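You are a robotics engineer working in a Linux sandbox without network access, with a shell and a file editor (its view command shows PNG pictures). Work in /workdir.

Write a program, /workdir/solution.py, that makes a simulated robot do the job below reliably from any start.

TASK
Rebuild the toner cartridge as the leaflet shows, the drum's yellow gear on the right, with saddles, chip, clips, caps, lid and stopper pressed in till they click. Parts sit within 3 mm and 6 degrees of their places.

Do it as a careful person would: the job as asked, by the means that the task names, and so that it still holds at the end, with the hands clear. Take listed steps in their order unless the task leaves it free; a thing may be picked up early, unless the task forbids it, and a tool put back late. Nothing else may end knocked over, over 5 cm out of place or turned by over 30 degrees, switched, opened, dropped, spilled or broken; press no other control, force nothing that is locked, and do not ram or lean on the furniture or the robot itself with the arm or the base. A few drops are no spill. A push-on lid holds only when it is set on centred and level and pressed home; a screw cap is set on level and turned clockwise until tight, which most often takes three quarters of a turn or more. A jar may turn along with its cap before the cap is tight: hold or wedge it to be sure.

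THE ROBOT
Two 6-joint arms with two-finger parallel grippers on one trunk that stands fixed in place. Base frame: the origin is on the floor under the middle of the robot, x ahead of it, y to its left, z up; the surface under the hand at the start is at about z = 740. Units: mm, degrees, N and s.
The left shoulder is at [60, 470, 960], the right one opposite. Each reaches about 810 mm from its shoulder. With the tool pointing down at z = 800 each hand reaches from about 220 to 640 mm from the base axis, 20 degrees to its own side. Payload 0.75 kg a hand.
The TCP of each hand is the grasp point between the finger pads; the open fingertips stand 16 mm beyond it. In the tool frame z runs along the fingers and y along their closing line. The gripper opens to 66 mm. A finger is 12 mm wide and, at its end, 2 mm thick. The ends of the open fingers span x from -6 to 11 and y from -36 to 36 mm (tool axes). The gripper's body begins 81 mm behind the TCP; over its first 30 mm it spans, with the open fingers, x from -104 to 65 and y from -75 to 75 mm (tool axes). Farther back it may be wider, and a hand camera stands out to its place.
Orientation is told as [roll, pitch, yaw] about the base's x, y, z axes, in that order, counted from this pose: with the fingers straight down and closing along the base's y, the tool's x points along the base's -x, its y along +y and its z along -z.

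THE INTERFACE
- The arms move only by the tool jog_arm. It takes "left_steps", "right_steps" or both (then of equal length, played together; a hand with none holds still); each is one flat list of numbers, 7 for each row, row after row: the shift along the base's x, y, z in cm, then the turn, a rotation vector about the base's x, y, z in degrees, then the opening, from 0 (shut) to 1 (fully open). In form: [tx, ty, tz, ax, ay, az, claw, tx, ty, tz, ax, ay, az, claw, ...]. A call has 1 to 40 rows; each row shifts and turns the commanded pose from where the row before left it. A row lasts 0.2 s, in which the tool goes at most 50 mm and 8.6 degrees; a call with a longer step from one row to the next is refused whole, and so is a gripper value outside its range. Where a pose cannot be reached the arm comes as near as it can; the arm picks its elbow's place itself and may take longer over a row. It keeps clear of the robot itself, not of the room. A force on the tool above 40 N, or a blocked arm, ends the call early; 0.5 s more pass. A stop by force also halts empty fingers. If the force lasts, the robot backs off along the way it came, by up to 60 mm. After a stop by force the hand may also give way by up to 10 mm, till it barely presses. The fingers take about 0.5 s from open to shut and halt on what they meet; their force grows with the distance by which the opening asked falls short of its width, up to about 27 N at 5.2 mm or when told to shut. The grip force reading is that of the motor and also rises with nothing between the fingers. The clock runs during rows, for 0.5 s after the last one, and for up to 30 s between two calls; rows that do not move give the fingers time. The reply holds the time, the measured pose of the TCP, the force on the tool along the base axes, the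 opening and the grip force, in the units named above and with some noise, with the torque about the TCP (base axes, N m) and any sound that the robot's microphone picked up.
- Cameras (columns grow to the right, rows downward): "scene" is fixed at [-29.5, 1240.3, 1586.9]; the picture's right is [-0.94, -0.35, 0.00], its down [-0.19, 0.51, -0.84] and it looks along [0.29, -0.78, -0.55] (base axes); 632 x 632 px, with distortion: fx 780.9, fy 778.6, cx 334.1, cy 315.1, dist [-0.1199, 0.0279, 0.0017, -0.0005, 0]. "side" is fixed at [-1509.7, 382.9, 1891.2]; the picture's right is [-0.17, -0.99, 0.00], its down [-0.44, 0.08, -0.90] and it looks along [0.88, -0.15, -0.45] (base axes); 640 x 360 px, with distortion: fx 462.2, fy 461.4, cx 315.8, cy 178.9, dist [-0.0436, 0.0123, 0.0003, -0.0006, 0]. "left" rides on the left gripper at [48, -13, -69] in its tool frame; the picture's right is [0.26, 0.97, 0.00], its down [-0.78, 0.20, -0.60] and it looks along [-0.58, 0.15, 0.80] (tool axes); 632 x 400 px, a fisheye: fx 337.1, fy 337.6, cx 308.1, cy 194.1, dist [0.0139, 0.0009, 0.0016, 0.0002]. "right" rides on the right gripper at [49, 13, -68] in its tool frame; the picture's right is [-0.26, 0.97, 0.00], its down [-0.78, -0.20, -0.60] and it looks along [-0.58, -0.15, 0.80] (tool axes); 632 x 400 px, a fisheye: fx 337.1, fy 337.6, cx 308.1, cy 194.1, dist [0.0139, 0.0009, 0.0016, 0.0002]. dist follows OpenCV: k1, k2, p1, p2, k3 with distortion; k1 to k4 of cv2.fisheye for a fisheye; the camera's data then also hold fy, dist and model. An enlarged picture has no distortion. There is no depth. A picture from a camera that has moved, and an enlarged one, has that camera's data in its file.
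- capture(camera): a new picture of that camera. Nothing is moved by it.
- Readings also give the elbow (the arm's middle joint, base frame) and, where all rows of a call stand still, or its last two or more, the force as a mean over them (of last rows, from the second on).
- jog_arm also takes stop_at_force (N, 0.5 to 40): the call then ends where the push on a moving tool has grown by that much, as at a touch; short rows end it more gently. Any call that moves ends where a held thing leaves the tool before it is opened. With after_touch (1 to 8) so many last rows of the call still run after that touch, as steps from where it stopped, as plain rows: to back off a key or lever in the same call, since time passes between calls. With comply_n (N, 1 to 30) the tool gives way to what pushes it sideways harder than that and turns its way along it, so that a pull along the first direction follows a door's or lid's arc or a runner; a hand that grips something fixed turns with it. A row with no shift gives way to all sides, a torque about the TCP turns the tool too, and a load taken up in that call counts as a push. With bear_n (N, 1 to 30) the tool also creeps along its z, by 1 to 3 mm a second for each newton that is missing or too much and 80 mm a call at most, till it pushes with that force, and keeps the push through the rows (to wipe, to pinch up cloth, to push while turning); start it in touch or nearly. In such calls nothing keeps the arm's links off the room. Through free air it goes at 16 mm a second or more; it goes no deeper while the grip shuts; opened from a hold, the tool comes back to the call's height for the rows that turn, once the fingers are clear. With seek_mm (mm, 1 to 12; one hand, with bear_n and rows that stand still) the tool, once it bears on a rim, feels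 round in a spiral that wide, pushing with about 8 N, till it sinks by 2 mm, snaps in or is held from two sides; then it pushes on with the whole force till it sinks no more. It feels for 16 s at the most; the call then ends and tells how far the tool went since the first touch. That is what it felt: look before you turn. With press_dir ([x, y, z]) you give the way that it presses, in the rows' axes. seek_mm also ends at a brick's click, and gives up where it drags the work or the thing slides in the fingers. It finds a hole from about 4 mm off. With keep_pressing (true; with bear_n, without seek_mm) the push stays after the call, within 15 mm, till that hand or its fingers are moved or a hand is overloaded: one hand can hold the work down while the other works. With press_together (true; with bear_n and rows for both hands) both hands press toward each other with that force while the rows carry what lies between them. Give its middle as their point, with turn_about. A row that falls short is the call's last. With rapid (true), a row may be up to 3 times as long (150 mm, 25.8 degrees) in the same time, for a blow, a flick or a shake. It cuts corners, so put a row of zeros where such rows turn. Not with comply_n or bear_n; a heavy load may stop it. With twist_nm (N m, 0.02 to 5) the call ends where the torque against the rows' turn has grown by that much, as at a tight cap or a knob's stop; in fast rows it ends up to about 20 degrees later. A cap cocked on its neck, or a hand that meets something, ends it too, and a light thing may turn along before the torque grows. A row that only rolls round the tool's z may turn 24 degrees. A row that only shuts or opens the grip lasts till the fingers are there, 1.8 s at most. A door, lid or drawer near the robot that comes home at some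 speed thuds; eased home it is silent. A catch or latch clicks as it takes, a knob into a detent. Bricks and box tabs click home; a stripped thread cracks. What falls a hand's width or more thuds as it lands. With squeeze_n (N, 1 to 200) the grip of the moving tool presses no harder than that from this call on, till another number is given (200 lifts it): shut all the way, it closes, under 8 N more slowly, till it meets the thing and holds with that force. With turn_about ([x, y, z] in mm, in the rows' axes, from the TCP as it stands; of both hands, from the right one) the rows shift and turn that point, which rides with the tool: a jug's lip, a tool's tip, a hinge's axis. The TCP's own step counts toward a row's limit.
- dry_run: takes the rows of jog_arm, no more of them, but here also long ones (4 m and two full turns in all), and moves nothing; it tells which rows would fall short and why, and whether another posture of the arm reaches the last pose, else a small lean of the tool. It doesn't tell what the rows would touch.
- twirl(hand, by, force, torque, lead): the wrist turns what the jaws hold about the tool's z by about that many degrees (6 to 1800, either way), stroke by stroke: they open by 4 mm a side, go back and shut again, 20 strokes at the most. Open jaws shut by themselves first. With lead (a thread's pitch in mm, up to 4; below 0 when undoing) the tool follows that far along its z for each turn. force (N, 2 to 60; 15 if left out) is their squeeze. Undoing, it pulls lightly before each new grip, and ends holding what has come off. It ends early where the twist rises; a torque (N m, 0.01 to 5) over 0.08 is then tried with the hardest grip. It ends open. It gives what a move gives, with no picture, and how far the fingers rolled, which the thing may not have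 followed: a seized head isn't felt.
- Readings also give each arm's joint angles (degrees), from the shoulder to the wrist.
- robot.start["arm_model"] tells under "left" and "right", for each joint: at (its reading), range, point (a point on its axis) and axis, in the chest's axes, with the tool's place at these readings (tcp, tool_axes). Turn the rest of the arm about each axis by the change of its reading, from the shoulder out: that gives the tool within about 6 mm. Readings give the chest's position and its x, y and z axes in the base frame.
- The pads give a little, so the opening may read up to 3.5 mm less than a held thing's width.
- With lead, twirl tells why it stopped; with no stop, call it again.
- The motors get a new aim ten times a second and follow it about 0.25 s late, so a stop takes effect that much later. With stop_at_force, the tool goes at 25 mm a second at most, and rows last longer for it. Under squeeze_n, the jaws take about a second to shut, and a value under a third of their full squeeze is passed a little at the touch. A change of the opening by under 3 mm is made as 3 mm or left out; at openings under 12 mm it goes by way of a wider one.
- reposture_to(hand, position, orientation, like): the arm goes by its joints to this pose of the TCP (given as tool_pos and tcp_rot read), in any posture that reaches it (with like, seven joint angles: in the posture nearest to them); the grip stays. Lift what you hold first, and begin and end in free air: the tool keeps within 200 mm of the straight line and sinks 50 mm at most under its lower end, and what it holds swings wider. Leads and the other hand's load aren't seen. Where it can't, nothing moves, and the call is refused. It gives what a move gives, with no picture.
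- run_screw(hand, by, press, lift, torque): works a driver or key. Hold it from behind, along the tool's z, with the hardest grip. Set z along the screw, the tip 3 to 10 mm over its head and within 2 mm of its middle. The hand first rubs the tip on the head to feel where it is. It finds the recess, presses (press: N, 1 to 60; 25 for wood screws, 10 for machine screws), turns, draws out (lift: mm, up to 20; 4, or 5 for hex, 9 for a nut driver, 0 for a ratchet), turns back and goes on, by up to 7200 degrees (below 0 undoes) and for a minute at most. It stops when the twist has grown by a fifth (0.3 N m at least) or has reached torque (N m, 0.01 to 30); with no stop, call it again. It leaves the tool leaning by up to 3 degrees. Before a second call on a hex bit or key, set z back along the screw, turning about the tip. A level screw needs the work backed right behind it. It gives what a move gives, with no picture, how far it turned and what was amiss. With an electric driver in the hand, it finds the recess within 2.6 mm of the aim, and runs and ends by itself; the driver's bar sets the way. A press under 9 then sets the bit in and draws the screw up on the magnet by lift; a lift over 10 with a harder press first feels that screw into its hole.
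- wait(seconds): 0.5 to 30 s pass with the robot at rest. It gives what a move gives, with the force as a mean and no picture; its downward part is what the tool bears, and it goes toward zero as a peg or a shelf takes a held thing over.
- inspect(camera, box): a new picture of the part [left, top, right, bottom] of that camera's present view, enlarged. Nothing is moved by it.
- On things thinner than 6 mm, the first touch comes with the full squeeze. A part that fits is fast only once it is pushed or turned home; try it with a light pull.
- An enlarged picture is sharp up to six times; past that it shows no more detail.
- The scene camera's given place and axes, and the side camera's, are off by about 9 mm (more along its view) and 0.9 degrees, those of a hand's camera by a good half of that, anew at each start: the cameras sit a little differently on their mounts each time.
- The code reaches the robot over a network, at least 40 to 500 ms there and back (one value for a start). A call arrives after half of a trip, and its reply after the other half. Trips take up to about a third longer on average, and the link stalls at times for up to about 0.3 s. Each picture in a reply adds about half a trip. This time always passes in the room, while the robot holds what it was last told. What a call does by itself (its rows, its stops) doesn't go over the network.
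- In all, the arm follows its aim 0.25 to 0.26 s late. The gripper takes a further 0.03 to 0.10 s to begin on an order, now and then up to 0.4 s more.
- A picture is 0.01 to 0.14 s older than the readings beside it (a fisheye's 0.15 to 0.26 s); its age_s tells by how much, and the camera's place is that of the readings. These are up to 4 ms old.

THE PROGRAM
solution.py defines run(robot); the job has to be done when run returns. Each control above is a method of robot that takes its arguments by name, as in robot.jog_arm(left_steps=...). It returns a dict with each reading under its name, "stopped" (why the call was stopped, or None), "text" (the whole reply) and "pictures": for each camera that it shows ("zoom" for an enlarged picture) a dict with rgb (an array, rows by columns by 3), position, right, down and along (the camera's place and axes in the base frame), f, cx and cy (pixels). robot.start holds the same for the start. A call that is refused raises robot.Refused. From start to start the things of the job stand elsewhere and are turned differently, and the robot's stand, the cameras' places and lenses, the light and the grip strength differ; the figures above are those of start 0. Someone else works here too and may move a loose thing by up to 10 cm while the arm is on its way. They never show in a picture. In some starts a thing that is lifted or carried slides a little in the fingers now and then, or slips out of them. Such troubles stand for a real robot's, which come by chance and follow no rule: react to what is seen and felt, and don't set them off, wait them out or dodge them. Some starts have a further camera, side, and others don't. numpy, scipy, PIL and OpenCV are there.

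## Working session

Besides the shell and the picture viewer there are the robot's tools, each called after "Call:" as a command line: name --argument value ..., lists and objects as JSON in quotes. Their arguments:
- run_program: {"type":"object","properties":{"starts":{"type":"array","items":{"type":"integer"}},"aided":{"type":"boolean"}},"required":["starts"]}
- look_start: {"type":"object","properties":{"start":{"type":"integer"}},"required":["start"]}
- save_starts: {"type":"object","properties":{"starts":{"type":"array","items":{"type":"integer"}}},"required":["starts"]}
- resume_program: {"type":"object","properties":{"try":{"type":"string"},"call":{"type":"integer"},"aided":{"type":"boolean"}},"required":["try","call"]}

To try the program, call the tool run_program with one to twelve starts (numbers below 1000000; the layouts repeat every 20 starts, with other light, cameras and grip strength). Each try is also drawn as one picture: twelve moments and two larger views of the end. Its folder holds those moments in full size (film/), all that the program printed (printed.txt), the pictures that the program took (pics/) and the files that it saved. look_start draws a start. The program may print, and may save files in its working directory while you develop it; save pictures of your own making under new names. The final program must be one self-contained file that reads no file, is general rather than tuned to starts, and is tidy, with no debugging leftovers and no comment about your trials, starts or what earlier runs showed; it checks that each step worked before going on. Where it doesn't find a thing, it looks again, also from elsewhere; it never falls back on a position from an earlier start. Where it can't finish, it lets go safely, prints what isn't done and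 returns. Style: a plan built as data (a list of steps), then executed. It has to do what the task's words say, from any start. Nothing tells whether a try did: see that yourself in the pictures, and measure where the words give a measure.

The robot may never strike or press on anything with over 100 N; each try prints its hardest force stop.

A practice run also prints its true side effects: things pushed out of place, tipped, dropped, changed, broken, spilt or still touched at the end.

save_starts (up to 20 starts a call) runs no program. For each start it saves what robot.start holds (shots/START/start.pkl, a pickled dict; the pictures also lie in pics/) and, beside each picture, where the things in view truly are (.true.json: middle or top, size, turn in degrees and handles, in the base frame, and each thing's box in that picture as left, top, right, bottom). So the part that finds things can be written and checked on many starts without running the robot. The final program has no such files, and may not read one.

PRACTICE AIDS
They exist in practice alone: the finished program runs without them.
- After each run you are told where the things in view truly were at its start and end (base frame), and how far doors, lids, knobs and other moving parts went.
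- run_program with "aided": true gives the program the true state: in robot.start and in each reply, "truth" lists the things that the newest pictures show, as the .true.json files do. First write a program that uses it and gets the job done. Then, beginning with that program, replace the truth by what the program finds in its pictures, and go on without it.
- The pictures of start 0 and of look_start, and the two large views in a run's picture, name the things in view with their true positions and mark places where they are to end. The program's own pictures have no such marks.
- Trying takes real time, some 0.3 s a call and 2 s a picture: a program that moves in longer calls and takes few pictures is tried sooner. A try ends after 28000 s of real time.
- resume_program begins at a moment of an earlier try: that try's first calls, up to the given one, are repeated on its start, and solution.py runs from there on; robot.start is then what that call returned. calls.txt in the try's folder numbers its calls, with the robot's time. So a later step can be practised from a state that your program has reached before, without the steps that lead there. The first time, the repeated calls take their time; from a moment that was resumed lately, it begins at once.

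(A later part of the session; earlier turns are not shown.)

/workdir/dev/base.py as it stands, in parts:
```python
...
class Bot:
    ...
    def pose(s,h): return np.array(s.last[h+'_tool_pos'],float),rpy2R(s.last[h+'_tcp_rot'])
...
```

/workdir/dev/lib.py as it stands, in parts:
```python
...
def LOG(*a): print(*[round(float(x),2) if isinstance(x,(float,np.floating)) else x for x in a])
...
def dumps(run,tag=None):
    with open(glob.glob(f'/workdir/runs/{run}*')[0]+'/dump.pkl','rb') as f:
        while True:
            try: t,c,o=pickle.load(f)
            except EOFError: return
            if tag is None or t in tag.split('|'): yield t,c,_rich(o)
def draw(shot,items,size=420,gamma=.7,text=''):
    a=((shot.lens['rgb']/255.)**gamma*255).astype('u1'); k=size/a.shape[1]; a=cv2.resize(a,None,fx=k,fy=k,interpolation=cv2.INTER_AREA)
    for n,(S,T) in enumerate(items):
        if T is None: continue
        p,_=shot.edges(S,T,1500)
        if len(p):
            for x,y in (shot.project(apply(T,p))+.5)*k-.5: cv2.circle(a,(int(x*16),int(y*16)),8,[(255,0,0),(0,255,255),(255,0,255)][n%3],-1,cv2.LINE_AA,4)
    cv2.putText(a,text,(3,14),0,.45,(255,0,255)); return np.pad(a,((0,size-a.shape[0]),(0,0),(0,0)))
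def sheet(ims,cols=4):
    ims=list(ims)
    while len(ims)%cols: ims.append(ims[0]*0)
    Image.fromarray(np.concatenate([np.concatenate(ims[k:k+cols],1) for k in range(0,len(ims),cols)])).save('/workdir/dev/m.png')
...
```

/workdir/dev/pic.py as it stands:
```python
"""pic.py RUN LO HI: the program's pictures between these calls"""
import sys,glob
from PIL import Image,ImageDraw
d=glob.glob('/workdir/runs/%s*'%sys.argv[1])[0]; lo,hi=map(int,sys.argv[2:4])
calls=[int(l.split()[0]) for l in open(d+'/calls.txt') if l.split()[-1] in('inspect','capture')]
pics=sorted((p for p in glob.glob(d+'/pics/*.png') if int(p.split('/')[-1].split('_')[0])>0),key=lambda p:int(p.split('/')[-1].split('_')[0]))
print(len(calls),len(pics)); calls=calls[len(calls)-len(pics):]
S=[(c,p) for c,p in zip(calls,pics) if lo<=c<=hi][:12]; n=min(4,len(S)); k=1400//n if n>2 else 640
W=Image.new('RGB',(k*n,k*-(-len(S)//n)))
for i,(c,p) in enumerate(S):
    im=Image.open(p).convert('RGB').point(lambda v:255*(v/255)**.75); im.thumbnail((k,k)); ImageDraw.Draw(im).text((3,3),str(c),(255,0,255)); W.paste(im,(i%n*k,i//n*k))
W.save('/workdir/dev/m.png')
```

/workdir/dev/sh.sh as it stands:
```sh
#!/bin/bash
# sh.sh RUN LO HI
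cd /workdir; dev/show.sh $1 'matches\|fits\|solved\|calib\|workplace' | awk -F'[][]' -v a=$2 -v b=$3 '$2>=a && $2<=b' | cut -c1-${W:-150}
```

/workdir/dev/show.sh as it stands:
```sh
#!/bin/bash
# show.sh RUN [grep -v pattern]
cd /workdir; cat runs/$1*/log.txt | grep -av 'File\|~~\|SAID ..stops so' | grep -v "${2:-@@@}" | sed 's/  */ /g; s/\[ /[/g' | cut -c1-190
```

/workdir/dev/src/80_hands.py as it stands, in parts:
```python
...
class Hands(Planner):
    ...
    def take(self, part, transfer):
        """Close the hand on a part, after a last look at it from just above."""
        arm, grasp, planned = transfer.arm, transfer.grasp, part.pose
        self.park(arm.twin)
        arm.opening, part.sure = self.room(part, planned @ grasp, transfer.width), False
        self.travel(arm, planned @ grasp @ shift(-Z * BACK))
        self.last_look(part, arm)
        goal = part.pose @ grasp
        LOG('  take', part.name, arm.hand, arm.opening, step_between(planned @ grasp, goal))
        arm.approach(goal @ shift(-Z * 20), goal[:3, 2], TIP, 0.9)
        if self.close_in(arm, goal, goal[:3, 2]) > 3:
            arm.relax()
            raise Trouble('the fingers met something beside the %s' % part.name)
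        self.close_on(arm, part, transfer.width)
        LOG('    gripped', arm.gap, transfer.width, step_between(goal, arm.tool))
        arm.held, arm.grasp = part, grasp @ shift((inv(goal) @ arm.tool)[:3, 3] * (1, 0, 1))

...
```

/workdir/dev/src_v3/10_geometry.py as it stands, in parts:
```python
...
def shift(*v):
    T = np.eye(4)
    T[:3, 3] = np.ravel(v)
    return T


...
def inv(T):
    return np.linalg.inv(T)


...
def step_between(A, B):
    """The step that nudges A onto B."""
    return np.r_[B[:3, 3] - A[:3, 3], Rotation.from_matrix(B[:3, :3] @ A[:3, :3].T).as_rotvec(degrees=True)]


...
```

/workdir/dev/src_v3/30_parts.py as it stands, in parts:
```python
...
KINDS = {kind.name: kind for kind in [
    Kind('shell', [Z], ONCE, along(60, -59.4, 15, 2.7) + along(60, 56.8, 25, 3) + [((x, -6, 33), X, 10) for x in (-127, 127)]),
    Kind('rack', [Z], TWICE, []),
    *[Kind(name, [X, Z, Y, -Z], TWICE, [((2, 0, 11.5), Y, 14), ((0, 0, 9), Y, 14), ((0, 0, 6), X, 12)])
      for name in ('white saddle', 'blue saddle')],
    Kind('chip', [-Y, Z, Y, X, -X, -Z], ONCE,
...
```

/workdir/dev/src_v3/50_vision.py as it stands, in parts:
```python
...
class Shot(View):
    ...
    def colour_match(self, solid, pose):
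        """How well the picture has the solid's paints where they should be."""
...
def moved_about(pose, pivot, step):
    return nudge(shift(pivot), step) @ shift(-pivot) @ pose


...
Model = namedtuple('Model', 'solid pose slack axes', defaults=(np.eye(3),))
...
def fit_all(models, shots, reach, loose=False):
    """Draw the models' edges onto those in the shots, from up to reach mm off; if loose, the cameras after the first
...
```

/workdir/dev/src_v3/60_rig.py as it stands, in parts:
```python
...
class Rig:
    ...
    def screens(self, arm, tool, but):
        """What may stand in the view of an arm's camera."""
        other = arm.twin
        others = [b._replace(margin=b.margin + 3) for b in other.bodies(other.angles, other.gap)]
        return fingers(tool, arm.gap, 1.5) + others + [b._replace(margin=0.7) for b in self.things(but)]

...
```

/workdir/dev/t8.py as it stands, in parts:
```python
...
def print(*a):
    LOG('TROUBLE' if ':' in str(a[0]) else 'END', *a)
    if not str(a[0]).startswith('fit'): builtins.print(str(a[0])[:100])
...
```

View /workdir/dev/m.png

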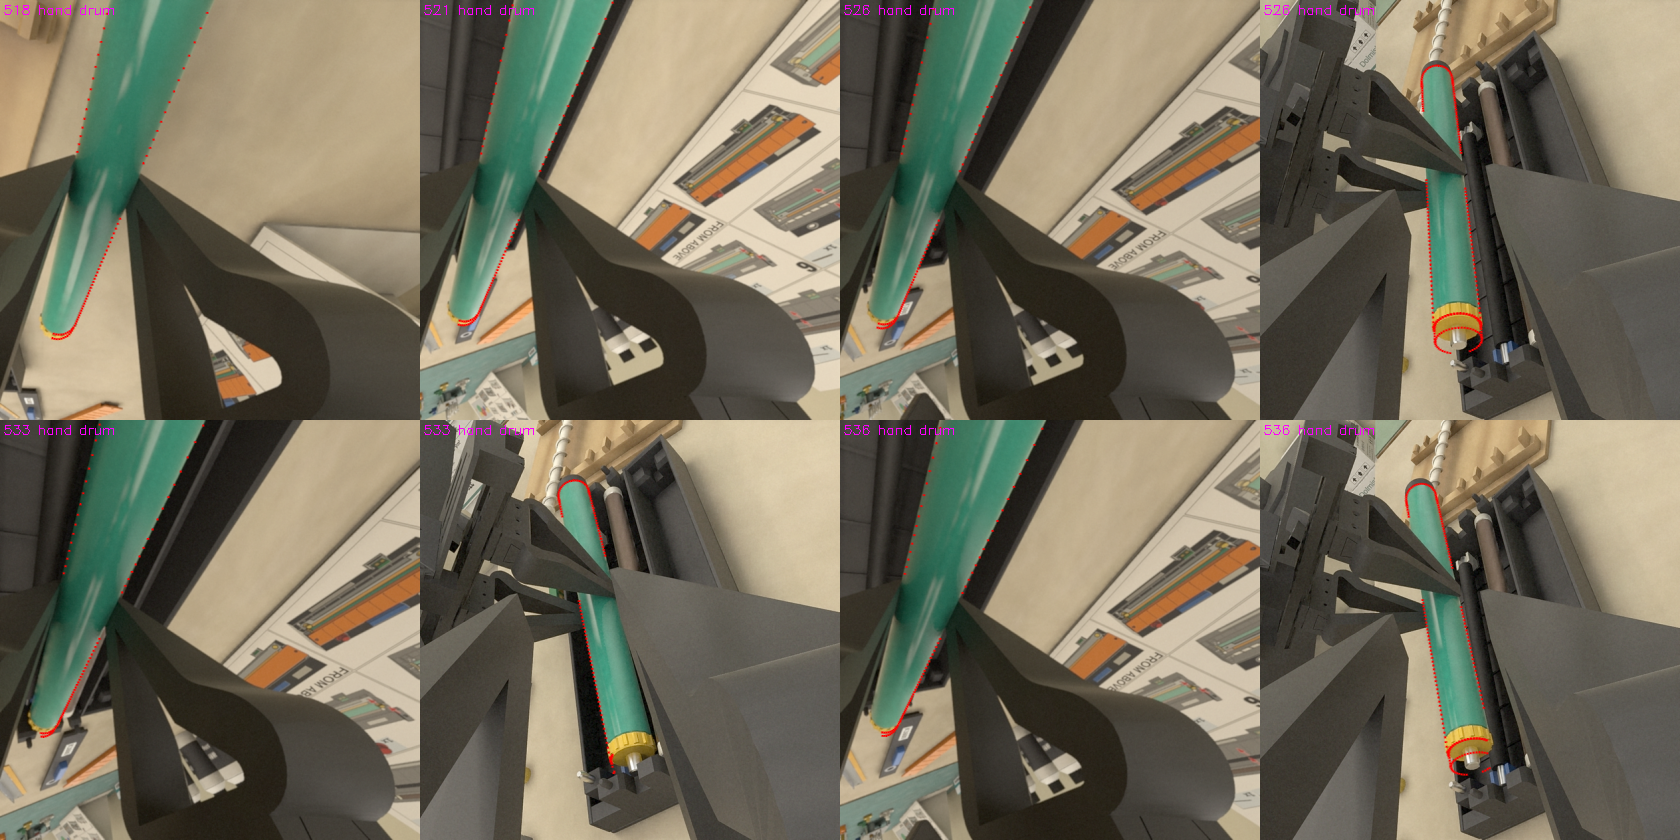

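```bash
cd /workdir; cat > dev/t_h.py <<'E'
exec(open('/workdir/dev/lib.py').read())
L=LOG; LOG=lambda *a:None
TIPP=np.array([3,0,14.])
def tool_of(shot):
    a,b=shot.screens[:2]; T=a.pose.copy(); T[:3,3]=(a.pose[:3,3]+b.pose[:3,3])/2; return T
def closeups(runs):
    for run in runs:
        sh=set()
        for t,c,o in dumps(run,'hand|shell'):
            if t=='shell': sh.add(c)
            elif c not in sh: yield run,c,o[0]
def hyp(kind,tool,prior,shots,guesses):
    out=[]
    for g in [prior,*guesses]:
        p,f=fit_all([Model(kind.solid,g,(2.5,0.7,1.5,1.5,4,1.5),tool[:3,:3])],shots,3)[0]
        out.append((f,np.mean([s.colour_match(kind.solid,p) for s in shots]),p))
    return out
if __name__=='__main__':
  rng=np.random.default_rng(0)
  for run,c,(n,shot,a,b) in closeups(sys.argv[1:]):
    k=KINDS[n]
    if k.long: continue
    tool=tool_of(shot); (f0,c0,b),=hyp(k,tool,b,[shot],[])
    if f0<.66 or rng.random()<.5: continue
    s=np.array([rng.uniform(-6,6),0,rng.uniform(-6,4),0,rng.uniform(-20,20),0])
    prior=tool@moved_about(inv(tool)@b,TIPP,s)
    G=[tool@moved_about(inv(tool)@prior,TIPP,np.array([x,0,z,0,t,0.])) for x,z,t in product((-4,0,4),(-3,3),(-14,0,14))]
    H=hyp(k,tool,prior,[shot],G)
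    def err(p): d=step_between(b@shift(k.solid.middle),p@shift(k.solid.middle)); return np.linalg.norm(d[:3]),np.linalg.norm(d[3:])
    ok=[err(p)[0]<2 and err(p)[1]<6 for _,_,p in H]; sc=[f+.4*cc for f,cc,_ in H]; j=int(np.argmax(sc))
    print(run[-2:],c,n[:7],'true %.2f %.2f'%(f0,c0),'own',int(ok[0]),'%.2f %.2f'%H[0][:2],'best',int(ok[j]),'%.2f %.2f'%H[j][:2],'err %.1f %.0f'%err(H[j][2]),'wrongmax %.2f'%max([x for x,o in zip(sc,ok) if not o],default=0))
E
export OMP_NUM_THREADS=1 OPENBLAS_NUM_THREADS=1; (python3 dev/t_h.py 040_start45 040_start47 > dev/r0.txt & python3 dev/t_h.py 040_start49 040_start51 > dev/r1.txt; wait); cat dev/r0.txt dev/r1.txt | sort -k3,3
```

```text
45 296 blue sa true 0.95 0.78 own 0 0.48 0.57 best 1 0.95 0.79 err 0.6 0 wrongmax 0.94
47 170 blue sa true 0.91 0.98 own 1 0.79 0.97 best 1 0.90 0.98 err 0.7 0 wrongmax 1.26
47 174 blue sa true 0.88 1.00 own 0 0.38 0.76 best 1 0.89 0.99 err 0.6 1 wrongmax 0.93
47 397 blue sa true 0.93 0.64 own 0 0.51 0.63 best 1 0.82 0.64 err 1.6 1 wrongmax 0.98
49 177 blue sa true 0.90 0.94 own 0 0.18 0.56 best 1 0.78 0.94 err 1.2 1 wrongmax 0.83
49 180 blue sa true 0.95 1.00 own 0 0.32 0.56 best 1 0.95 1.00 err 0.0 0 wrongmax 1.07
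49 334 blue sa true 0.96 0.99 own 0 0.50 0.96 best 1 0.96 0.99 err 0.1 0 wrongmax 1.24
49 349 blue sa true 0.92 0.55 own 0 0.67 0.67 best 1 0.91 0.55 err 0.1 0 wrongmax 0.94
51 198 blue sa true 0.84 0.98 own 1 0.79 0.99 best 1 0.81 0.98 err 0.8 0 wrongmax 0.95
51 405 blue sa true 0.94 1.00 own 0 0.42 0.78 best 1 0.94 1.00 err 0.4 0 wrongmax 1.07
45 612 cap true 0.78 0.72 own 0 0.52 0.42 best 1 0.78 0.74 err 0.3 0 wrongmax 1.07
45 614 cap true 0.78 0.83 own 1 0.77 0.87 best 1 0.77 0.87 err 0.1 0 wrongmax 1.02
45 629 cap true 0.89 0.02 own 0 0.55 0.30 best 1 0.89 0.02 err 0.1 0 wrongmax 0.81
45 662 cap true 0.75 0.91 own 0 0.36 0.77 best 1 0.76 0.90 err 0.2 0 wrongmax 0.87
45 800 cap true 0.70 0.90 own 0 0.45 0.19 best 1 0.71 0.90 err 0.1 1 wrongmax 0.59
47 192 cap true 0.89 0.50 own 1 0.91 0.49 best 1 0.91 0.49 err 0.9 0 wrongmax 1.09
47 214 cap true 0.85 0.67 own 0 0.39 0.25 best 1 0.84 0.67 err 0.4 0 wrongmax 0.66
47 216 cap true 0.77 0.34 own 0 0.58 0.37 best 1 0.84 0.47 err 0.4 4 wrongmax 0.95
47 784 cap true 0.91 0.02 own 1 0.91 0.02 best 1 0.91 0.02 err 0.2 0 wrongmax 0.73
47 802 cap true 0.92 0.02 own 0 0.44 0.25 best 1 0.92 0.02 err 0.1 0 wrongmax 0.66
47 821 cap true 0.92 0.92 own 0 0.92 0.92 best 1 0.93 0.91 err 0.2 0 wrongmax 1.29
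47 897 cap true 0.78 0.49 own 0 0.41 0.47 best 1 0.79 0.59 err 0.6 5 wrongmax 0.87
47 900 cap true 0.85 0.64 own 0 0.46 0.56 best 1 0.85 0.67 err 0.0 0 wrongmax 0.99
49 196 cap true 0.84 0.02 own 0 0.61 0.24 best 1 0.86 0.01 err 1.1 2 wrongmax 0.71
49 619 cap true 0.77 0.64 own 0 0.30 0.49 best 1 0.84 0.68 err 1.0 4 wrongmax 0.90
49 636 cap true 0.86 0.02 own 0 0.14 0.21 best 1 0.89 0.02 err 0.7 0 wrongmax 0.77
51 214 cap true 0.88 0.63 own 0 0.42 0.27 best 1 0.88 0.67 err 0.1 0 wrongmax 0.98
51 217 cap true 0.74 0.40 own 0 0.41 0.23 best 1 0.76 0.51 err 1.5 4 wrongmax 0.81
51 237 cap true 0.82 0.69 own 0 0.07 0.52 best 1 0.77 0.69 err 0.4 0 wrongmax 0.95
51 240 cap true 0.95 0.62 own 0 0.64 0.48 best 1 0.95 0.62 err 0.1 0 wrongmax 0.84
51 731 cap true 0.81 0.92 own 0 0.32 0.52 best 1 0.81 0.92 err 0.1 0 wrongmax 1.16
51 747 cap true 0.93 0.02 own 0 0.66 0.28 best 1 0.85 0.03 err 0.2 1 wrongmax 0.77
45 157 chip true 0.99 0.97 own 0 0.28 0.11 best 0 0.62 0.39 err 4.5 14 wrongmax 0.78
45 161 chip true 1.00 1.00 own 0 0.34 0.98 best 1 0.99 1.00 err 0.4 0 wrongmax 1.15
45 208 chip true 0.96 0.97 own 1 0.96 0.99 best 1 0.96 0.99 err 0.6 0 wrongmax 1.14
47 287 chip true 0.97 0.92 own 0 0.43 0.62 best 1 0.98 0.92 err 0.1 0 wrongmax 0.91
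47 306 chip true 0.99 0.80 own 0 0.21 0.33 best 1 0.99 0.82 err 0.0 0 wrongmax 1.08
49 159 chip true 0.93 1.00 own 0 0.57 0.53 best 1 0.93 1.00 err 0.1 0 wrongmax 0.79
49 162 chip true 0.84 0.99 own 0 0.56 0.76 best 1 0.85 0.99 err 0.2 0 wrongmax 1.21
49 246 chip true 0.99 0.76 own 0 0.31 0.51 best 1 1.00 0.75 err 0.3 0 wrongmax 1.02
51 161 chip true 0.87 0.73 own 0 0.38 0.31 best 1 0.88 0.73 err 0.3 1 wrongmax 0.91
51 164 chip true 0.85 0.91 own 1 0.80 0.90 best 1 0.89 0.91 err 0.1 3 wrongmax 1.01
51 308 chip true 0.99 1.00 own 0 0.83 0.37 best 1 1.00 1.00 err 1.0 0 wrongmax 0.98
51 324 chip true 0.90 0.68 own 0 0.91 0.99 best 0 1.00 0.99 err 9.6 31 wrongmax 1.40
45 177 clip true 0.89 0.59 own 0 0.52 0.62 best 0 0.64 0.60 err 3.5 7 wrongmax 0.89
45 180 clip true 0.93 0.78 own 0 0.25 0.56 best 1 0.93 0.78 err 1.0 0 wrongmax 1.05
45 882 clip true 0.91 0.85 own 0 0.26 0.68 best 1 0.92 0.85 err 0.4 0 wrongmax 0.92
47 238 clip true 0.93 0.81 own 0 0.15 0.84 best 1 0.93 0.81 err 0.0 0 wrongmax 0.95
47 250 clip true 0.83 0.84 own 0 0.56 0.88 best 0 0.72 0.85 err 2.7 33 wrongmax 1.06
47 252 clip true 0.81 0.69 own 0 0.06 0.60 best 0 0.58 0.83 err 7.3 28 wrongmax 0.91
47 976 clip true 0.93 0.82 own 0 0.43 0.65 best 1 0.93 0.82 err 0.1 0 wrongmax 1.07
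49 214 clip true 0.85 0.81 own 0 0.50 0.77 best 1 0.87 0.81 err 0.6 0 wrongmax 1.08
49 757 clip true 0.72 0.83 own 1 0.72 0.83 best 1 0.72 0.83 err 0.4 0 wrongmax 0.97
51 1070 clip true 0.69 0.91 own 0 0.36 0.72 best 1 0.72 0.93 err 0.3 0 wrongmax 0.91
51 1135 clip true 0.90 0.92 own 0 0.32 0.89 best 1 0.90 0.92 err 0.0 0 wrongmax 1.11
51 257 clip true 0.92 0.89 own 0 0.26 0.88 best 1 0.92 0.89 err 0.1 0 wrongmax 1.16
51 274 clip true 0.93 0.80 own 0 0.15 0.60 best 1 0.95 0.80 err 0.7 0 wrongmax 1.05
51 836 clip true 0.79 0.62 own 0 0.53 0.58 best 0 0.82 0.58 err 3.9 3 wrongmax 1.05
51 863 clip true 0.73 0.57 own 0 0.14 0.39 best 1 0.78 0.56 err 1.3 2 wrongmax 0.90
51 882 clip true 0.75 0.62 own 0 0.13 0.59 best 1 0.72 0.62 err 0.8 1 wrongmax 0.94
45 553 stopper true 0.90 1.00 own 0 0.22 0.88 best 1 0.91 1.00 err 0.2 0 wrongmax 1.04
47 725 stopper true 0.86 1.00 own 0 0.32 0.91 best 1 0.87 1.00 err 0.0 0 wrongmax 1.00
51 648 stopper true 0.93 1.00 own 1 0.90 1.00 best 1 0.93 1.00 err 0.1 0 wrongmax 1.06
45 261 white s true 0.90 0.01 own 1 0.90 0.01 best 1 0.91 0.01 err 0.8 0 wrongmax 0.78
47 348 white s true 0.83 0.01 own 0 0.35 0.01 best 1 0.86 0.01 err 0.4 0 wrongmax 0.83
49 281 white s true 0.94 0.33 own 0 0.26 0.02 best 1 0.89 0.33 err 0.3 0 wrongmax 0.69
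49 284 white s true 0.97 0.03 own 0 0.46 0.05 best 1 0.97 0.03 err 0.4 0 wrongmax 0.61
49 300 white s true 0.90 0.00 own 1 0.87 0.00 best 1 0.94 0.00 err 1.0 1 wrongmax 0.77
51 183 white s true 0.84 0.04 own 0 0.09 0.04 best 1 0.84 0.04 err 0.0 0 wrongmax 0.62
51 367 white s true 0.96 0.00 own 1 0.90 0.00 best 1 0.96 0.00 err 0.1 1 wrongmax 0.81
```

```bash
cd /workdir; cat > dev/t_i.py <<'E'
__name__='x'; exec(open('/workdir/dev/t_h.py').read())
for run in sys.argv[1:]:
    seen={}
    for t,c,o in dumps(run,'hand'):
        n=o[0][0]; k=KINDS[n]
        key=(n,len(o))
        if not k.long or seen.get(key,0)>=1: continue
        seen[key]=seen.get(key,0)+1
        shots=[x[1] for x in o]; b=o[0][3]; tool=tool_of(shots[0])
        H=hyp(k,tool,b,shots,[b@shift(X*d) for d in(-9,-4.5,4.5,9)])
        print(run[-2:],c,n[:7].ljust(7),len(o),' | '.join('%4.1f %.2f %.2f'%((inv(b)@p)[0,3],f,cc) for f,cc,p in H))
E
export OMP_NUM_THREADS=1 OPENBLAS_NUM_THREADS=1; (python3 dev/t_i.py 040_start52 040_start47 > dev/r0.txt & python3 dev/t_i.py 040_start50 040_start51 > dev/r1.txt; wait); cat dev/r0.txt dev/r1.txt | sort -k3,3 -s
```

```text
52 843 auger   1  0.1 0.78 0.24 | -8.9 0.78 0.27 | -4.5 0.75 0.24 |  4.5 0.80 0.25 |  9.1 0.78 0.24
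52 853 auger   2  0.1 0.69 0.40 | -7.1 0.63 0.39 | -4.4 0.63 0.38 |  4.4 0.61 0.39 |  9.2 0.58 0.36
47 540 auger   1 -0.0 0.79 0.18 | -9.0 0.79 0.18 | -4.5 0.91 0.18 |  4.5 0.91 0.18 |  9.0 0.79 0.17
47 549 auger   2  0.0 0.49 0.26 | -8.3 0.52 0.28 | -4.8 0.57 0.27 |  4.0 0.45 0.24 |  9.9 0.46 0.25
50 639 auger   1  0.0 0.88 0.30 | -9.0 0.85 0.30 | -4.5 0.74 0.30 |  4.5 0.74 0.30 |  9.0 0.85 0.31
50 647 auger   2  0.1 0.67 0.32 | -8.2 0.53 0.30 | -3.0 0.57 0.33 |  4.6 0.56 0.33 |  9.0 0.50 0.28
51 539 auger   1 -0.0 0.77 0.38 | -9.0 0.77 0.38 | -4.5 0.81 0.39 |  4.5 0.83 0.40 |  9.0 0.77 0.38
51 548 auger   2 -0.0 0.70 0.23 | -8.8 0.60 0.22 | -3.0 0.65 0.22 |  3.9 0.60 0.22 |  8.4 0.57 0.22
52 451 charge  1  0.0 1.00 1.00 | -9.0 1.00 1.00 | -4.5 1.00 1.00 |  4.5 1.00 1.00 |  9.0 1.00 1.00
52 460 charge  2 -0.0 0.95 1.00 | -8.7 0.87 0.99 | -4.3 0.87 0.99 |  4.4 0.87 1.00 | 10.0 0.88 0.98
47 429 charge  1  0.0 1.00 1.00 | -9.0 1.00 1.00 | -4.5 1.00 1.00 |  4.5 1.00 1.00 |  9.0 1.00 1.00
47 437 charge  2  0.1 0.91 1.00 | -7.9 0.81 0.99 | -3.2 0.83 1.00 |  4.3 0.83 1.00 |  8.0 0.86 1.00
50 439 charge  1  0.0 1.00 1.00 | -9.0 1.00 1.00 | -4.5 1.00 1.00 |  4.5 1.00 1.00 |  9.0 1.00 1.00
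50 447 charge  2  0.0 0.91 1.00 | -7.6 0.86 0.99 | -4.9 0.83 0.99 |  4.6 0.88 1.00 |  7.2 0.88 1.00
51 438 charge  1  0.0 1.00 1.00 | -9.0 1.00 1.00 | -4.5 1.00 1.00 |  4.5 1.00 1.00 |  9.0 1.00 1.00
51 446 charge  2  0.0 0.93 1.00 | -8.3 0.89 1.00 | -5.1 0.88 1.00 |  2.4 0.86 1.00 |  7.2 0.80 0.99
51 1200 cover   1 -0.0 0.97 1.00 | -9.2 0.72 0.93 | -0.7 0.95 1.00 |  0.6 0.97 1.00 |  7.7 0.68 0.99
51 1209 cover   2  0.0 0.93 0.90 | -9.0 0.64 0.85 | -0.0 0.92 0.90 |  0.0 0.93 0.90 |  9.4 0.65 0.89
52 484 develop 1 -0.0 1.00 0.91 | -9.0 1.00 0.91 | -4.5 1.00 0.90 |  4.5 1.00 0.91 |  9.0 1.00 0.89
52 492 develop 2 -0.0 0.77 0.77 | -8.2 0.75 0.65 | -6.0 0.67 0.69 |  3.9 0.67 0.77 |  8.3 0.65 0.70
47 460 develop 1  0.0 1.00 0.91 | -9.0 1.00 0.90 | -4.5 0.97 0.90 |  4.5 0.97 0.93 |  9.0 1.00 0.91
47 468 develop 2  0.1 0.81 0.85 | -8.1 0.75 0.70 | -5.3 0.66 0.75 |  3.0 0.64 0.83 |  8.3 0.74 0.73
50 470 develop 1 -0.0 1.00 0.90 | -9.0 1.00 0.91 | -4.5 1.00 0.90 |  4.5 1.00 0.91 |  9.0 1.00 0.91
50 478 develop 2 -0.0 0.71 0.63 | -7.9 0.78 0.72 | -5.1 0.65 0.67 |  3.5 0.66 0.62 |  7.7 0.64 0.60
51 471 develop 1 -0.0 0.98 0.85 | -9.0 0.98 0.85 | -4.5 0.98 0.86 |  4.5 0.98 0.85 |  9.0 0.98 0.86
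51 479 develop 2 -0.0 0.92 0.80 | -8.2 0.80 0.68 | -2.9 0.74 0.75 |  3.9 0.76 0.73 |  8.1 0.85 0.64
52 518 drum    1 -0.2 0.95 0.60 | -8.9 0.87 0.60 | -4.2 0.96 0.60 |  3.7 0.95 0.60 |  8.9 0.84 0.59
52 526 drum    2  0.3 0.66 0.45 | -7.1 0.75 0.57 | -7.0 0.75 0.57 |  1.3 0.70 0.46 |  8.1 0.59 0.44
47 506 drum    1  0.0 0.94 0.54 | -8.7 0.89 0.53 | -4.0 0.98 0.55 |  5.1 0.88 0.52 |  9.1 0.87 0.53
47 514 drum    2 -0.0 0.82 0.61 | -8.1 0.59 0.47 | -5.8 0.60 0.56 |  3.5 0.60 0.50 |  8.1 0.71 0.40
50 605 drum    1  0.0 0.98 0.76 | -9.0 0.98 0.68 | -4.5 1.00 0.76 |  4.5 1.00 0.73 |  9.0 0.98 0.73
50 614 drum    2 -0.0 0.69 0.81 | -8.1 0.72 0.59 | -4.8 0.64 0.66 |  3.7 0.63 0.68 |  9.0 0.69 0.55
51 508 drum    1  0.4 0.78 0.72 | -7.8 0.77 0.26 | -2.5 0.68 0.70 |  4.4 0.78 0.70 |  9.0 0.72 0.26
51 516 drum    2  0.0 0.81 0.77 | -8.1 0.66 0.27 | -3.1 0.63 0.50 |  4.8 0.63 0.52 |  7.9 0.74 0.27
52 880 lid     1  0.0 0.91 0.99 | -9.3 0.92 0.97 | -3.6 0.95 0.98 |  5.3 0.89 0.94 |  9.6 0.88 0.93
52 888 lid     2 -0.0 0.73 0.95 | -9.5 0.67 0.73 | -4.6 0.67 0.90 |  4.4 0.68 0.93 |  9.7 0.67 0.89
47 657 lid     1 -0.0 0.87 1.00 | -9.1 0.54 0.91 | -4.9 0.60 0.95 |  0.0 0.84 1.00 |  9.3 0.56 0.59
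47 666 lid     2  0.0 0.76 0.86 | -9.1 0.50 0.76 | -5.5 0.53 0.79 |  6.0 0.52 0.74 |  9.4 0.50 0.72
50 177 lid     1 -0.0 0.65 0.98 | -7.1 0.61 0.97 | -3.8 0.67 0.97 |  2.3 0.61 1.00 |  9.1 0.48 0.90
50 684 lid     2 -0.0 0.80 0.88 | -9.6 0.64 0.76 | -4.7 0.65 0.84 |  4.3 0.62 0.82 |  8.4 0.63 0.77
51 577 lid     1  0.0 0.93 1.00 | -8.4 0.56 0.96 | -5.1 0.67 0.99 |  0.0 0.93 1.00 | 10.2 0.51 0.84
51 585 lid     2 -0.0 0.80 0.86 | -7.8 0.56 0.82 | -5.4 0.58 0.83 |  5.3 0.55 0.81 |  9.0 0.53 0.75
52 916 wiper   1  0.0 0.95 0.38 | -9.0 0.93 0.37 | -4.5 0.90 0.38 |  4.5 0.90 0.38 |  9.0 0.95 0.37
52 950 wiper   2  0.0 0.75 0.58 | -8.7 0.63 0.57 | -5.0 0.65 0.56 |  5.7 0.66 0.57 |  8.6 0.63 0.57
47 693 wiper   1 -0.0 0.77 0.49 | -9.0 0.77 0.50 | -4.4 0.73 0.50 |  4.6 0.73 0.49 |  9.0 0.76 0.49
47 701 wiper   2 -0.3 0.71 0.43 | -8.9 0.55 0.38 | -5.5 0.56 0.39 |  5.5 0.56 0.37 | 10.0 0.58 0.34
50 711 wiper   1  0.0 0.98 0.57 | -9.0 0.98 0.57 | -4.5 0.94 0.57 |  4.6 0.94 0.57 |  9.1 0.97 0.57
50 719 wiper   2  0.0 0.77 0.70 | -8.8 0.69 0.70 | -6.0 0.72 0.70 |  5.6 0.71 0.69 | 10.2 0.69 0.68
51 614 wiper   1 -0.0 0.78 0.65 | -9.0 0.78 0.65 | -4.5 0.78 0.66 |  4.5 0.79 0.64 |  9.0 0.78 0.64
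51 623 wiper   2 -1.1 0.73 0.48 | -10.3 0.69 0.45 | -4.0 0.72 0.48 |  3.5 0.83 0.49 |  9.9 0.69 0.47
```

```bash
cd /workdir; for s in 45 46 47 48 49 50 51 52; do echo -n "$s: "; dev/show.sh 040_start$s | grep -a 'last look \(charge\|devel\|drum\|auger\|wiper\|lid\)' | sed 's/ roller//; s/last look //' | awk '{gsub(/\[/,""); gsub(/\]/,""); printf "%s %s (%.1f %.1f %.1f)  ", $1, $2, $4, $5, $6}'; echo; done; dev/sh.sh 040_start48 240 252 | cut -c1-100;  python3 dev/pic.py 040_start48 244 258
```

```text
45: 320 charge (-0.8 -0.4 -0.1)  355 developer (-0.5 2.4 -0.5)  415 drum (1.5 0.4 0.5)  449 auger (-0.7 -0.9 0.3)  482 lid (-0.6 -0.7 1.2)  516 wiper (0.5 1.4 -1.8)  
46: 382 charge (0.1 -0.8 -0.7)  416 developer (-0.0 -1.6 -0.6)  452 drum (0.1 -1.1 -0.2)  492 auger (-9.5 -8.2 0.0)  531 lid (0.1 -0.6 1.3)  566 wiper (1.4 -1.8 -1.6)  
47: 422 charge (-0.4 -0.3 -0.1)  453 developer (-1.1 -1.3 -0.5)  500 drum (-0.5 -1.4 -0.6)  533 auger (-2.6 -1.0 0.3)  599 auger (-1.6 1.6 -0.1)  649 lid (0.2 0.5 -0.4)  687 wiper (-0.1 0.0 -1.9)  
48: 186 charge (-0.0 0.2 0.2)  422 charge (-0.2 0.1 0.1)  454 developer (-1.4 3.1 -0.5)  489 drum (-3.0 1.1 1.6)  519 auger (-2.5 -1.3 0.2)  557 lid (-0.9 -1.1 0.7)  596 wiper (0.8 1.8 -1.1)  
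49: 375 charge (1.5 -1.4 -0.5)  411 developer (-0.2 2.2 -0.8)  440 drum (-0.6 0.3 0.9)  472 auger (-2.6 -0.8 0.4)  507 lid (1.8 0.0 0.8)  544 wiper (0.9 -1.8 -1.9)  
50: 170 lid (1.1 0.6 1.3)  434 charge (-0.5 0.1 0.3)  464 developer (1.5 7.4 -1.0)  509 developer (0.9 -2.6 -0.4)  600 drum (-1.8 -2.5 0.3)  633 auger (-4.2 0.6 0.9)  667 lid (-0.5 0.2 1.6)  705 wiper (-1.8 -0.1 -0.4)  
51: 433 charge (0.2 -0.4 0.2)  463 developer (0.3 -2.0 -0.6)  501 drum (-0.6 -1.7 -0.2)  533 auger (0.0 -0.9 0.3)  570 lid (-1.1 -1.9 0.3)  608 wiper (-1.1 -2.3 -1.7)  
52: 444 charge (-1.0 -1.4 -0.4)  477 developer (0.5 3.3 -1.3)  511 drum (-0.4 -5.0 -3.5)  613 drum (-1.3 -1.2 -3.9)  720 drum (-5.2 1.8 -2.9)  802 drum (1.0 8.0 -0.7)  836 auger (-1.1 1.4 0.6)  873 lid (-0.4 -0.6 0.1)  908 wiper (-0.5 -0.1 -2.0)  937 wiper (-1.2 4.2 -1.1)  
[240] find shell 0.71 [0.32 -1.13 0.55 -0. 0.11 -0.27]
[240] plan chip 7.04 L(265,55,up1)0°w20=0.2 L(280,210,up1)0°w20=0.4 L(280,210,up1)45°w20=1.3 L(275,6
[245] last look chip 0.95 [-0.67 -1.01 -0.58 0.01 -0.02 -0.01]
[245] take chip left 32 [-0.67 -1.01 -0.57 0.01 -0.02 -0.01]
[247] approach 2 0.8
[248] close in 0.51 [-0.12 -0.74 0.51]
[252] TROUBLE fit the chip: the fingers missed the chip
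295 295
```

View /workdir/dev/m.png

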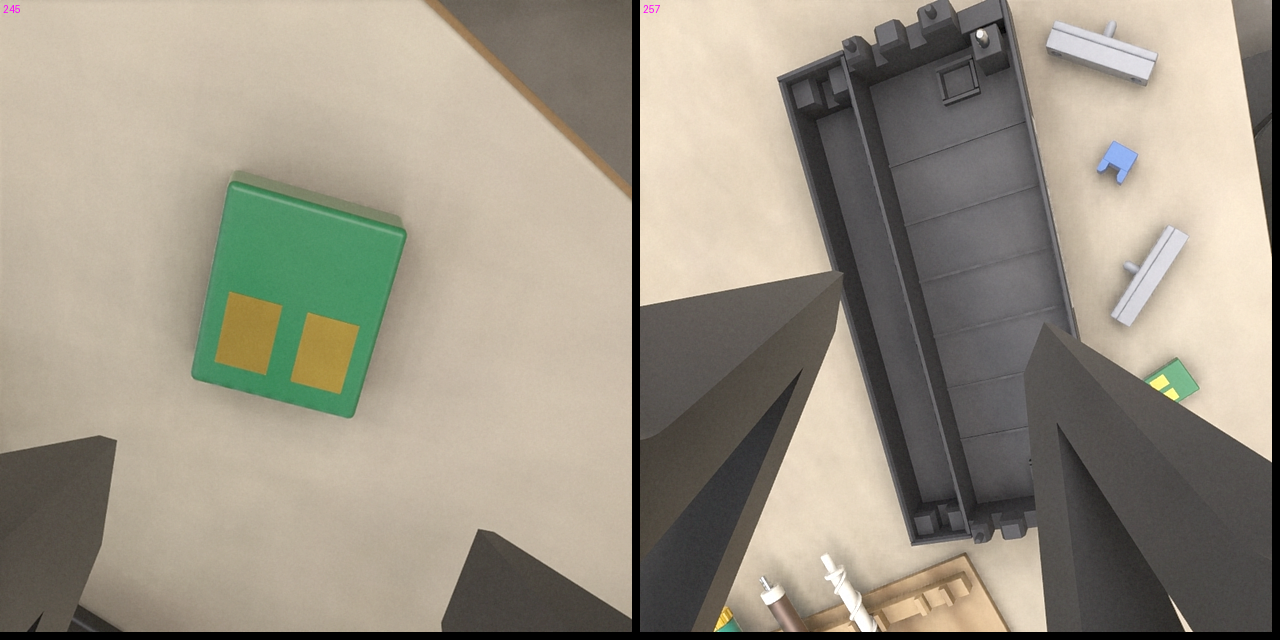

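```bash
cd /workdir; dev/show.sh 040_start48 | grep -a 'recognise chip\|last look chip\|gripped' | head -24 | cut -c1-120;  cat > dev/t_c.py <<'E'
exec(open('/workdir/dev/lib.py').read())
ims=[draw(o[1],[(KINDS['chip'].solid,o[3])],size=330,text=str(c)) for t,c,o in dumps('040_start48','recognise') if o[0]=='chip']
sheet(ims[:10],5)
E
python3 dev/t_c.py
```

```text
[127] recognise chip 0.91 0.19 [383.45 -86.95 744.18] [-0. -1. 0.] -48
[148] last look chip 1.17 [-0.29 1.29 -0.5 -0.03 0.03 -0.22]
[152] gripped 18.8 20 [0.57 2.44 0.92 0.31 -0.02 -0.24]
[170] gripped 13.1 14 [-1.75 0.54 -1.35 0.11 -0.13 -0.08]
[192] gripped 10.8 12 [0.69 -0.68 -0.33 0. 0.04 0.31]
[213] gripped 11.8 13 [-0.36 -0.93 -0.54 0.09 0.19 -0.03]
[233] gripped 2.7 2.7 [-0.08 -0.71 -0.06 0.04 0.13 0.21]
[245] last look chip 0.95 [-0.67 -1.01 -0.58 0.01 -0.02 -0.01]
[259] recognise chip 0.71 0.07 [292.6 63.72 750.52] [0. -0. 1.] 112
[275] recognise chip 1.28 0.15 [302.71 70.17 744.18] [-0. -1. 0.] -67
[277] last look chip 1.32 [-1.55 0.84 -0.65 0.02 -0.05 -0.1 ]
[280] gripped 18.8 20 [1.04 -0.16 -1.33 -0.33 0.03 -0.09]
[291] last look chip 1.19 [-0.07 -0.94 0.01 0.09 -0.03 0.3 ]
[294] gripped 18.8 20 [-0.56 0.76 -0.4 -0.13 0.35 0.18]
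[308] last look chip 1.23 [0.01 -0.43 -1.45 0.13 0.01 -0.68]
[313] gripped 18.8 20 [0.02 -0.4 -0.15 -0.16 0.27 -0.02]
[346] gripped 13.1 14 [-0.75 0.69 -0.84 -0.04 -0.01 -0.14]
[380] gripped 13.1 14 [-0.91 0.82 -0.66 -0.05 0.09 0.27]
[396] gripped 13.1 14 [-2.49 0.13 -0.74 -0.2 0.09 0.07]
[427] gripped 10.8 12 [-0.62 0.72 0.02 0.05 0.06 -0.08]
[459] gripped 12.9 14 [-0.56 -0.67 -0.33 0.23 0. -0.03]
[494] gripped 22.6 24 [0.62 -0.7 0.25 -0.12 -0.26 0.03]
[527] gripped 12.5 14 [0.43 -0.34 -1.01 -0.14 -0.01 0.09]
[565] gripped 13.1 14 [0.89 -0.91 -0.18 -0.08 -0.13 -0.41]
```

View /workdir/dev/m.png

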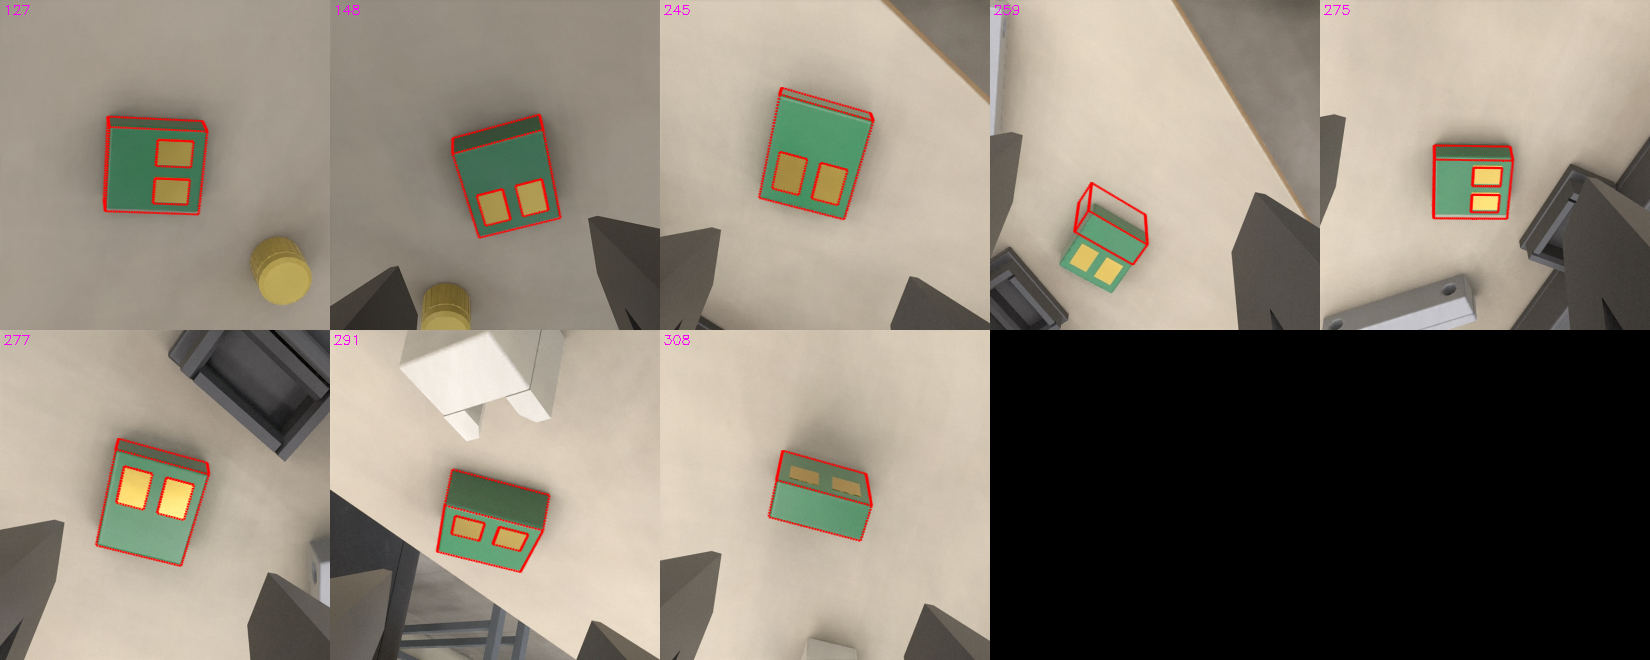

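```bash
cd /workdir; W=170 dev/sh.sh 040_start52 1040 1100 | grep -av 'press [0-9]\|joint\|approach\|shell \['; python3 dev/pic.py 040_start52 1070 1100
```

```text
[1044] down (0, 0) [-0.01 -0.48 6.31 -0.01 -0.48 6.31]
[1051] pressed False [3.68 0.68 -26.38 3.68 0.68 -26.38]
[1053] in hand cap 0.84 [-0.04 0.71 -0.27 -0.22 -0.05 -0.13] 51.5
[1053] rests [2.95 3.13 -27.71 2.95 3.13 -27.71]
[1056] in hand cap 0.48 [-5.39 0.2 8.09 0.2 -2.74 -0.08] 51.5
[1059] down (1, 0) [1.17 -0.22 2.24 1.17 -0.22 2.24]
[1066] pressed False [11.24 -1.81 -34.76 11.24 -1.81 -34.76]
[1068] in hand cap 0.71 [11.52 -0.02 5.03 0.33 -7.84 -0.08] 51.3
[1068] rests [-1.37 -2.37 -33.49 -1.37 -2.37 -33.49]
[1071] in hand cap 0.35 [-4.68 -0.07 9.87 1.09 5.92 -1.21] 51.3
[1071] TROUBLE fit the cap: the cap cannot be made out in the hand
[1078] SAID ['stopped in row 28 (left hand): the force on the tool passed its limit at 40 N (the readings are from after the stop); the commanded pose is now the measured
[1078] TROUBLE fit the cap: the left arm was stopped: stopped in row 28 (left hand): the force on the tool passed its limit at 40 N (the readings are from after the stop)
[1081] SAID ['stopped in row 8 (left hand): the force on the tool passed its limit at 40 N (the readings are from after the stop); the commanded pose is now the measured 
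[1081] TROUBLE fit the cap: the left arm was stopped: stopped in row 8 (left hand): the force on the tool passed its limit at 40 N (the readings are from after the stop);
[1085] in hand cap 0.54 [2.38 -0.05 3.62 -0.09 13.83 0.43] 51.3
[1086] SAID ['stopped in row 6 (left hand): the force on the tool passed its limit at 40 N (the readings are from after the stop); the commanded pose is now the measured 
[1086] TROUBLE fit the cap: the left arm was stopped: stopped in row 6 (left hand): the force on the tool passed its limit at 40 N (the readings are from after the stop);
[1090] in hand cap 0.54 [-8.3 -0.39 6.45 -0.14 0.92 0.16] 51.3
[1092] close in 3.55 [0.84 1.76 3.55]
[1093] SAID ['heard: thud, thud']
[1095] STEP 12 fit the cap
[1097] find shell 0.68 [-0.9 -0.01 0.34 0.05 0.04 0.01]
[1097] plan cap 1.4 L(268,2,up2)0°w12=0.7 L(385,113,up2)0°w12=0.7
[1100] last look cap 0.0 [9.39 9.36 0.07 0. -0. -7.13]
[1100] TROUBLE fit the cap: the cap is not where it was
347 347
```

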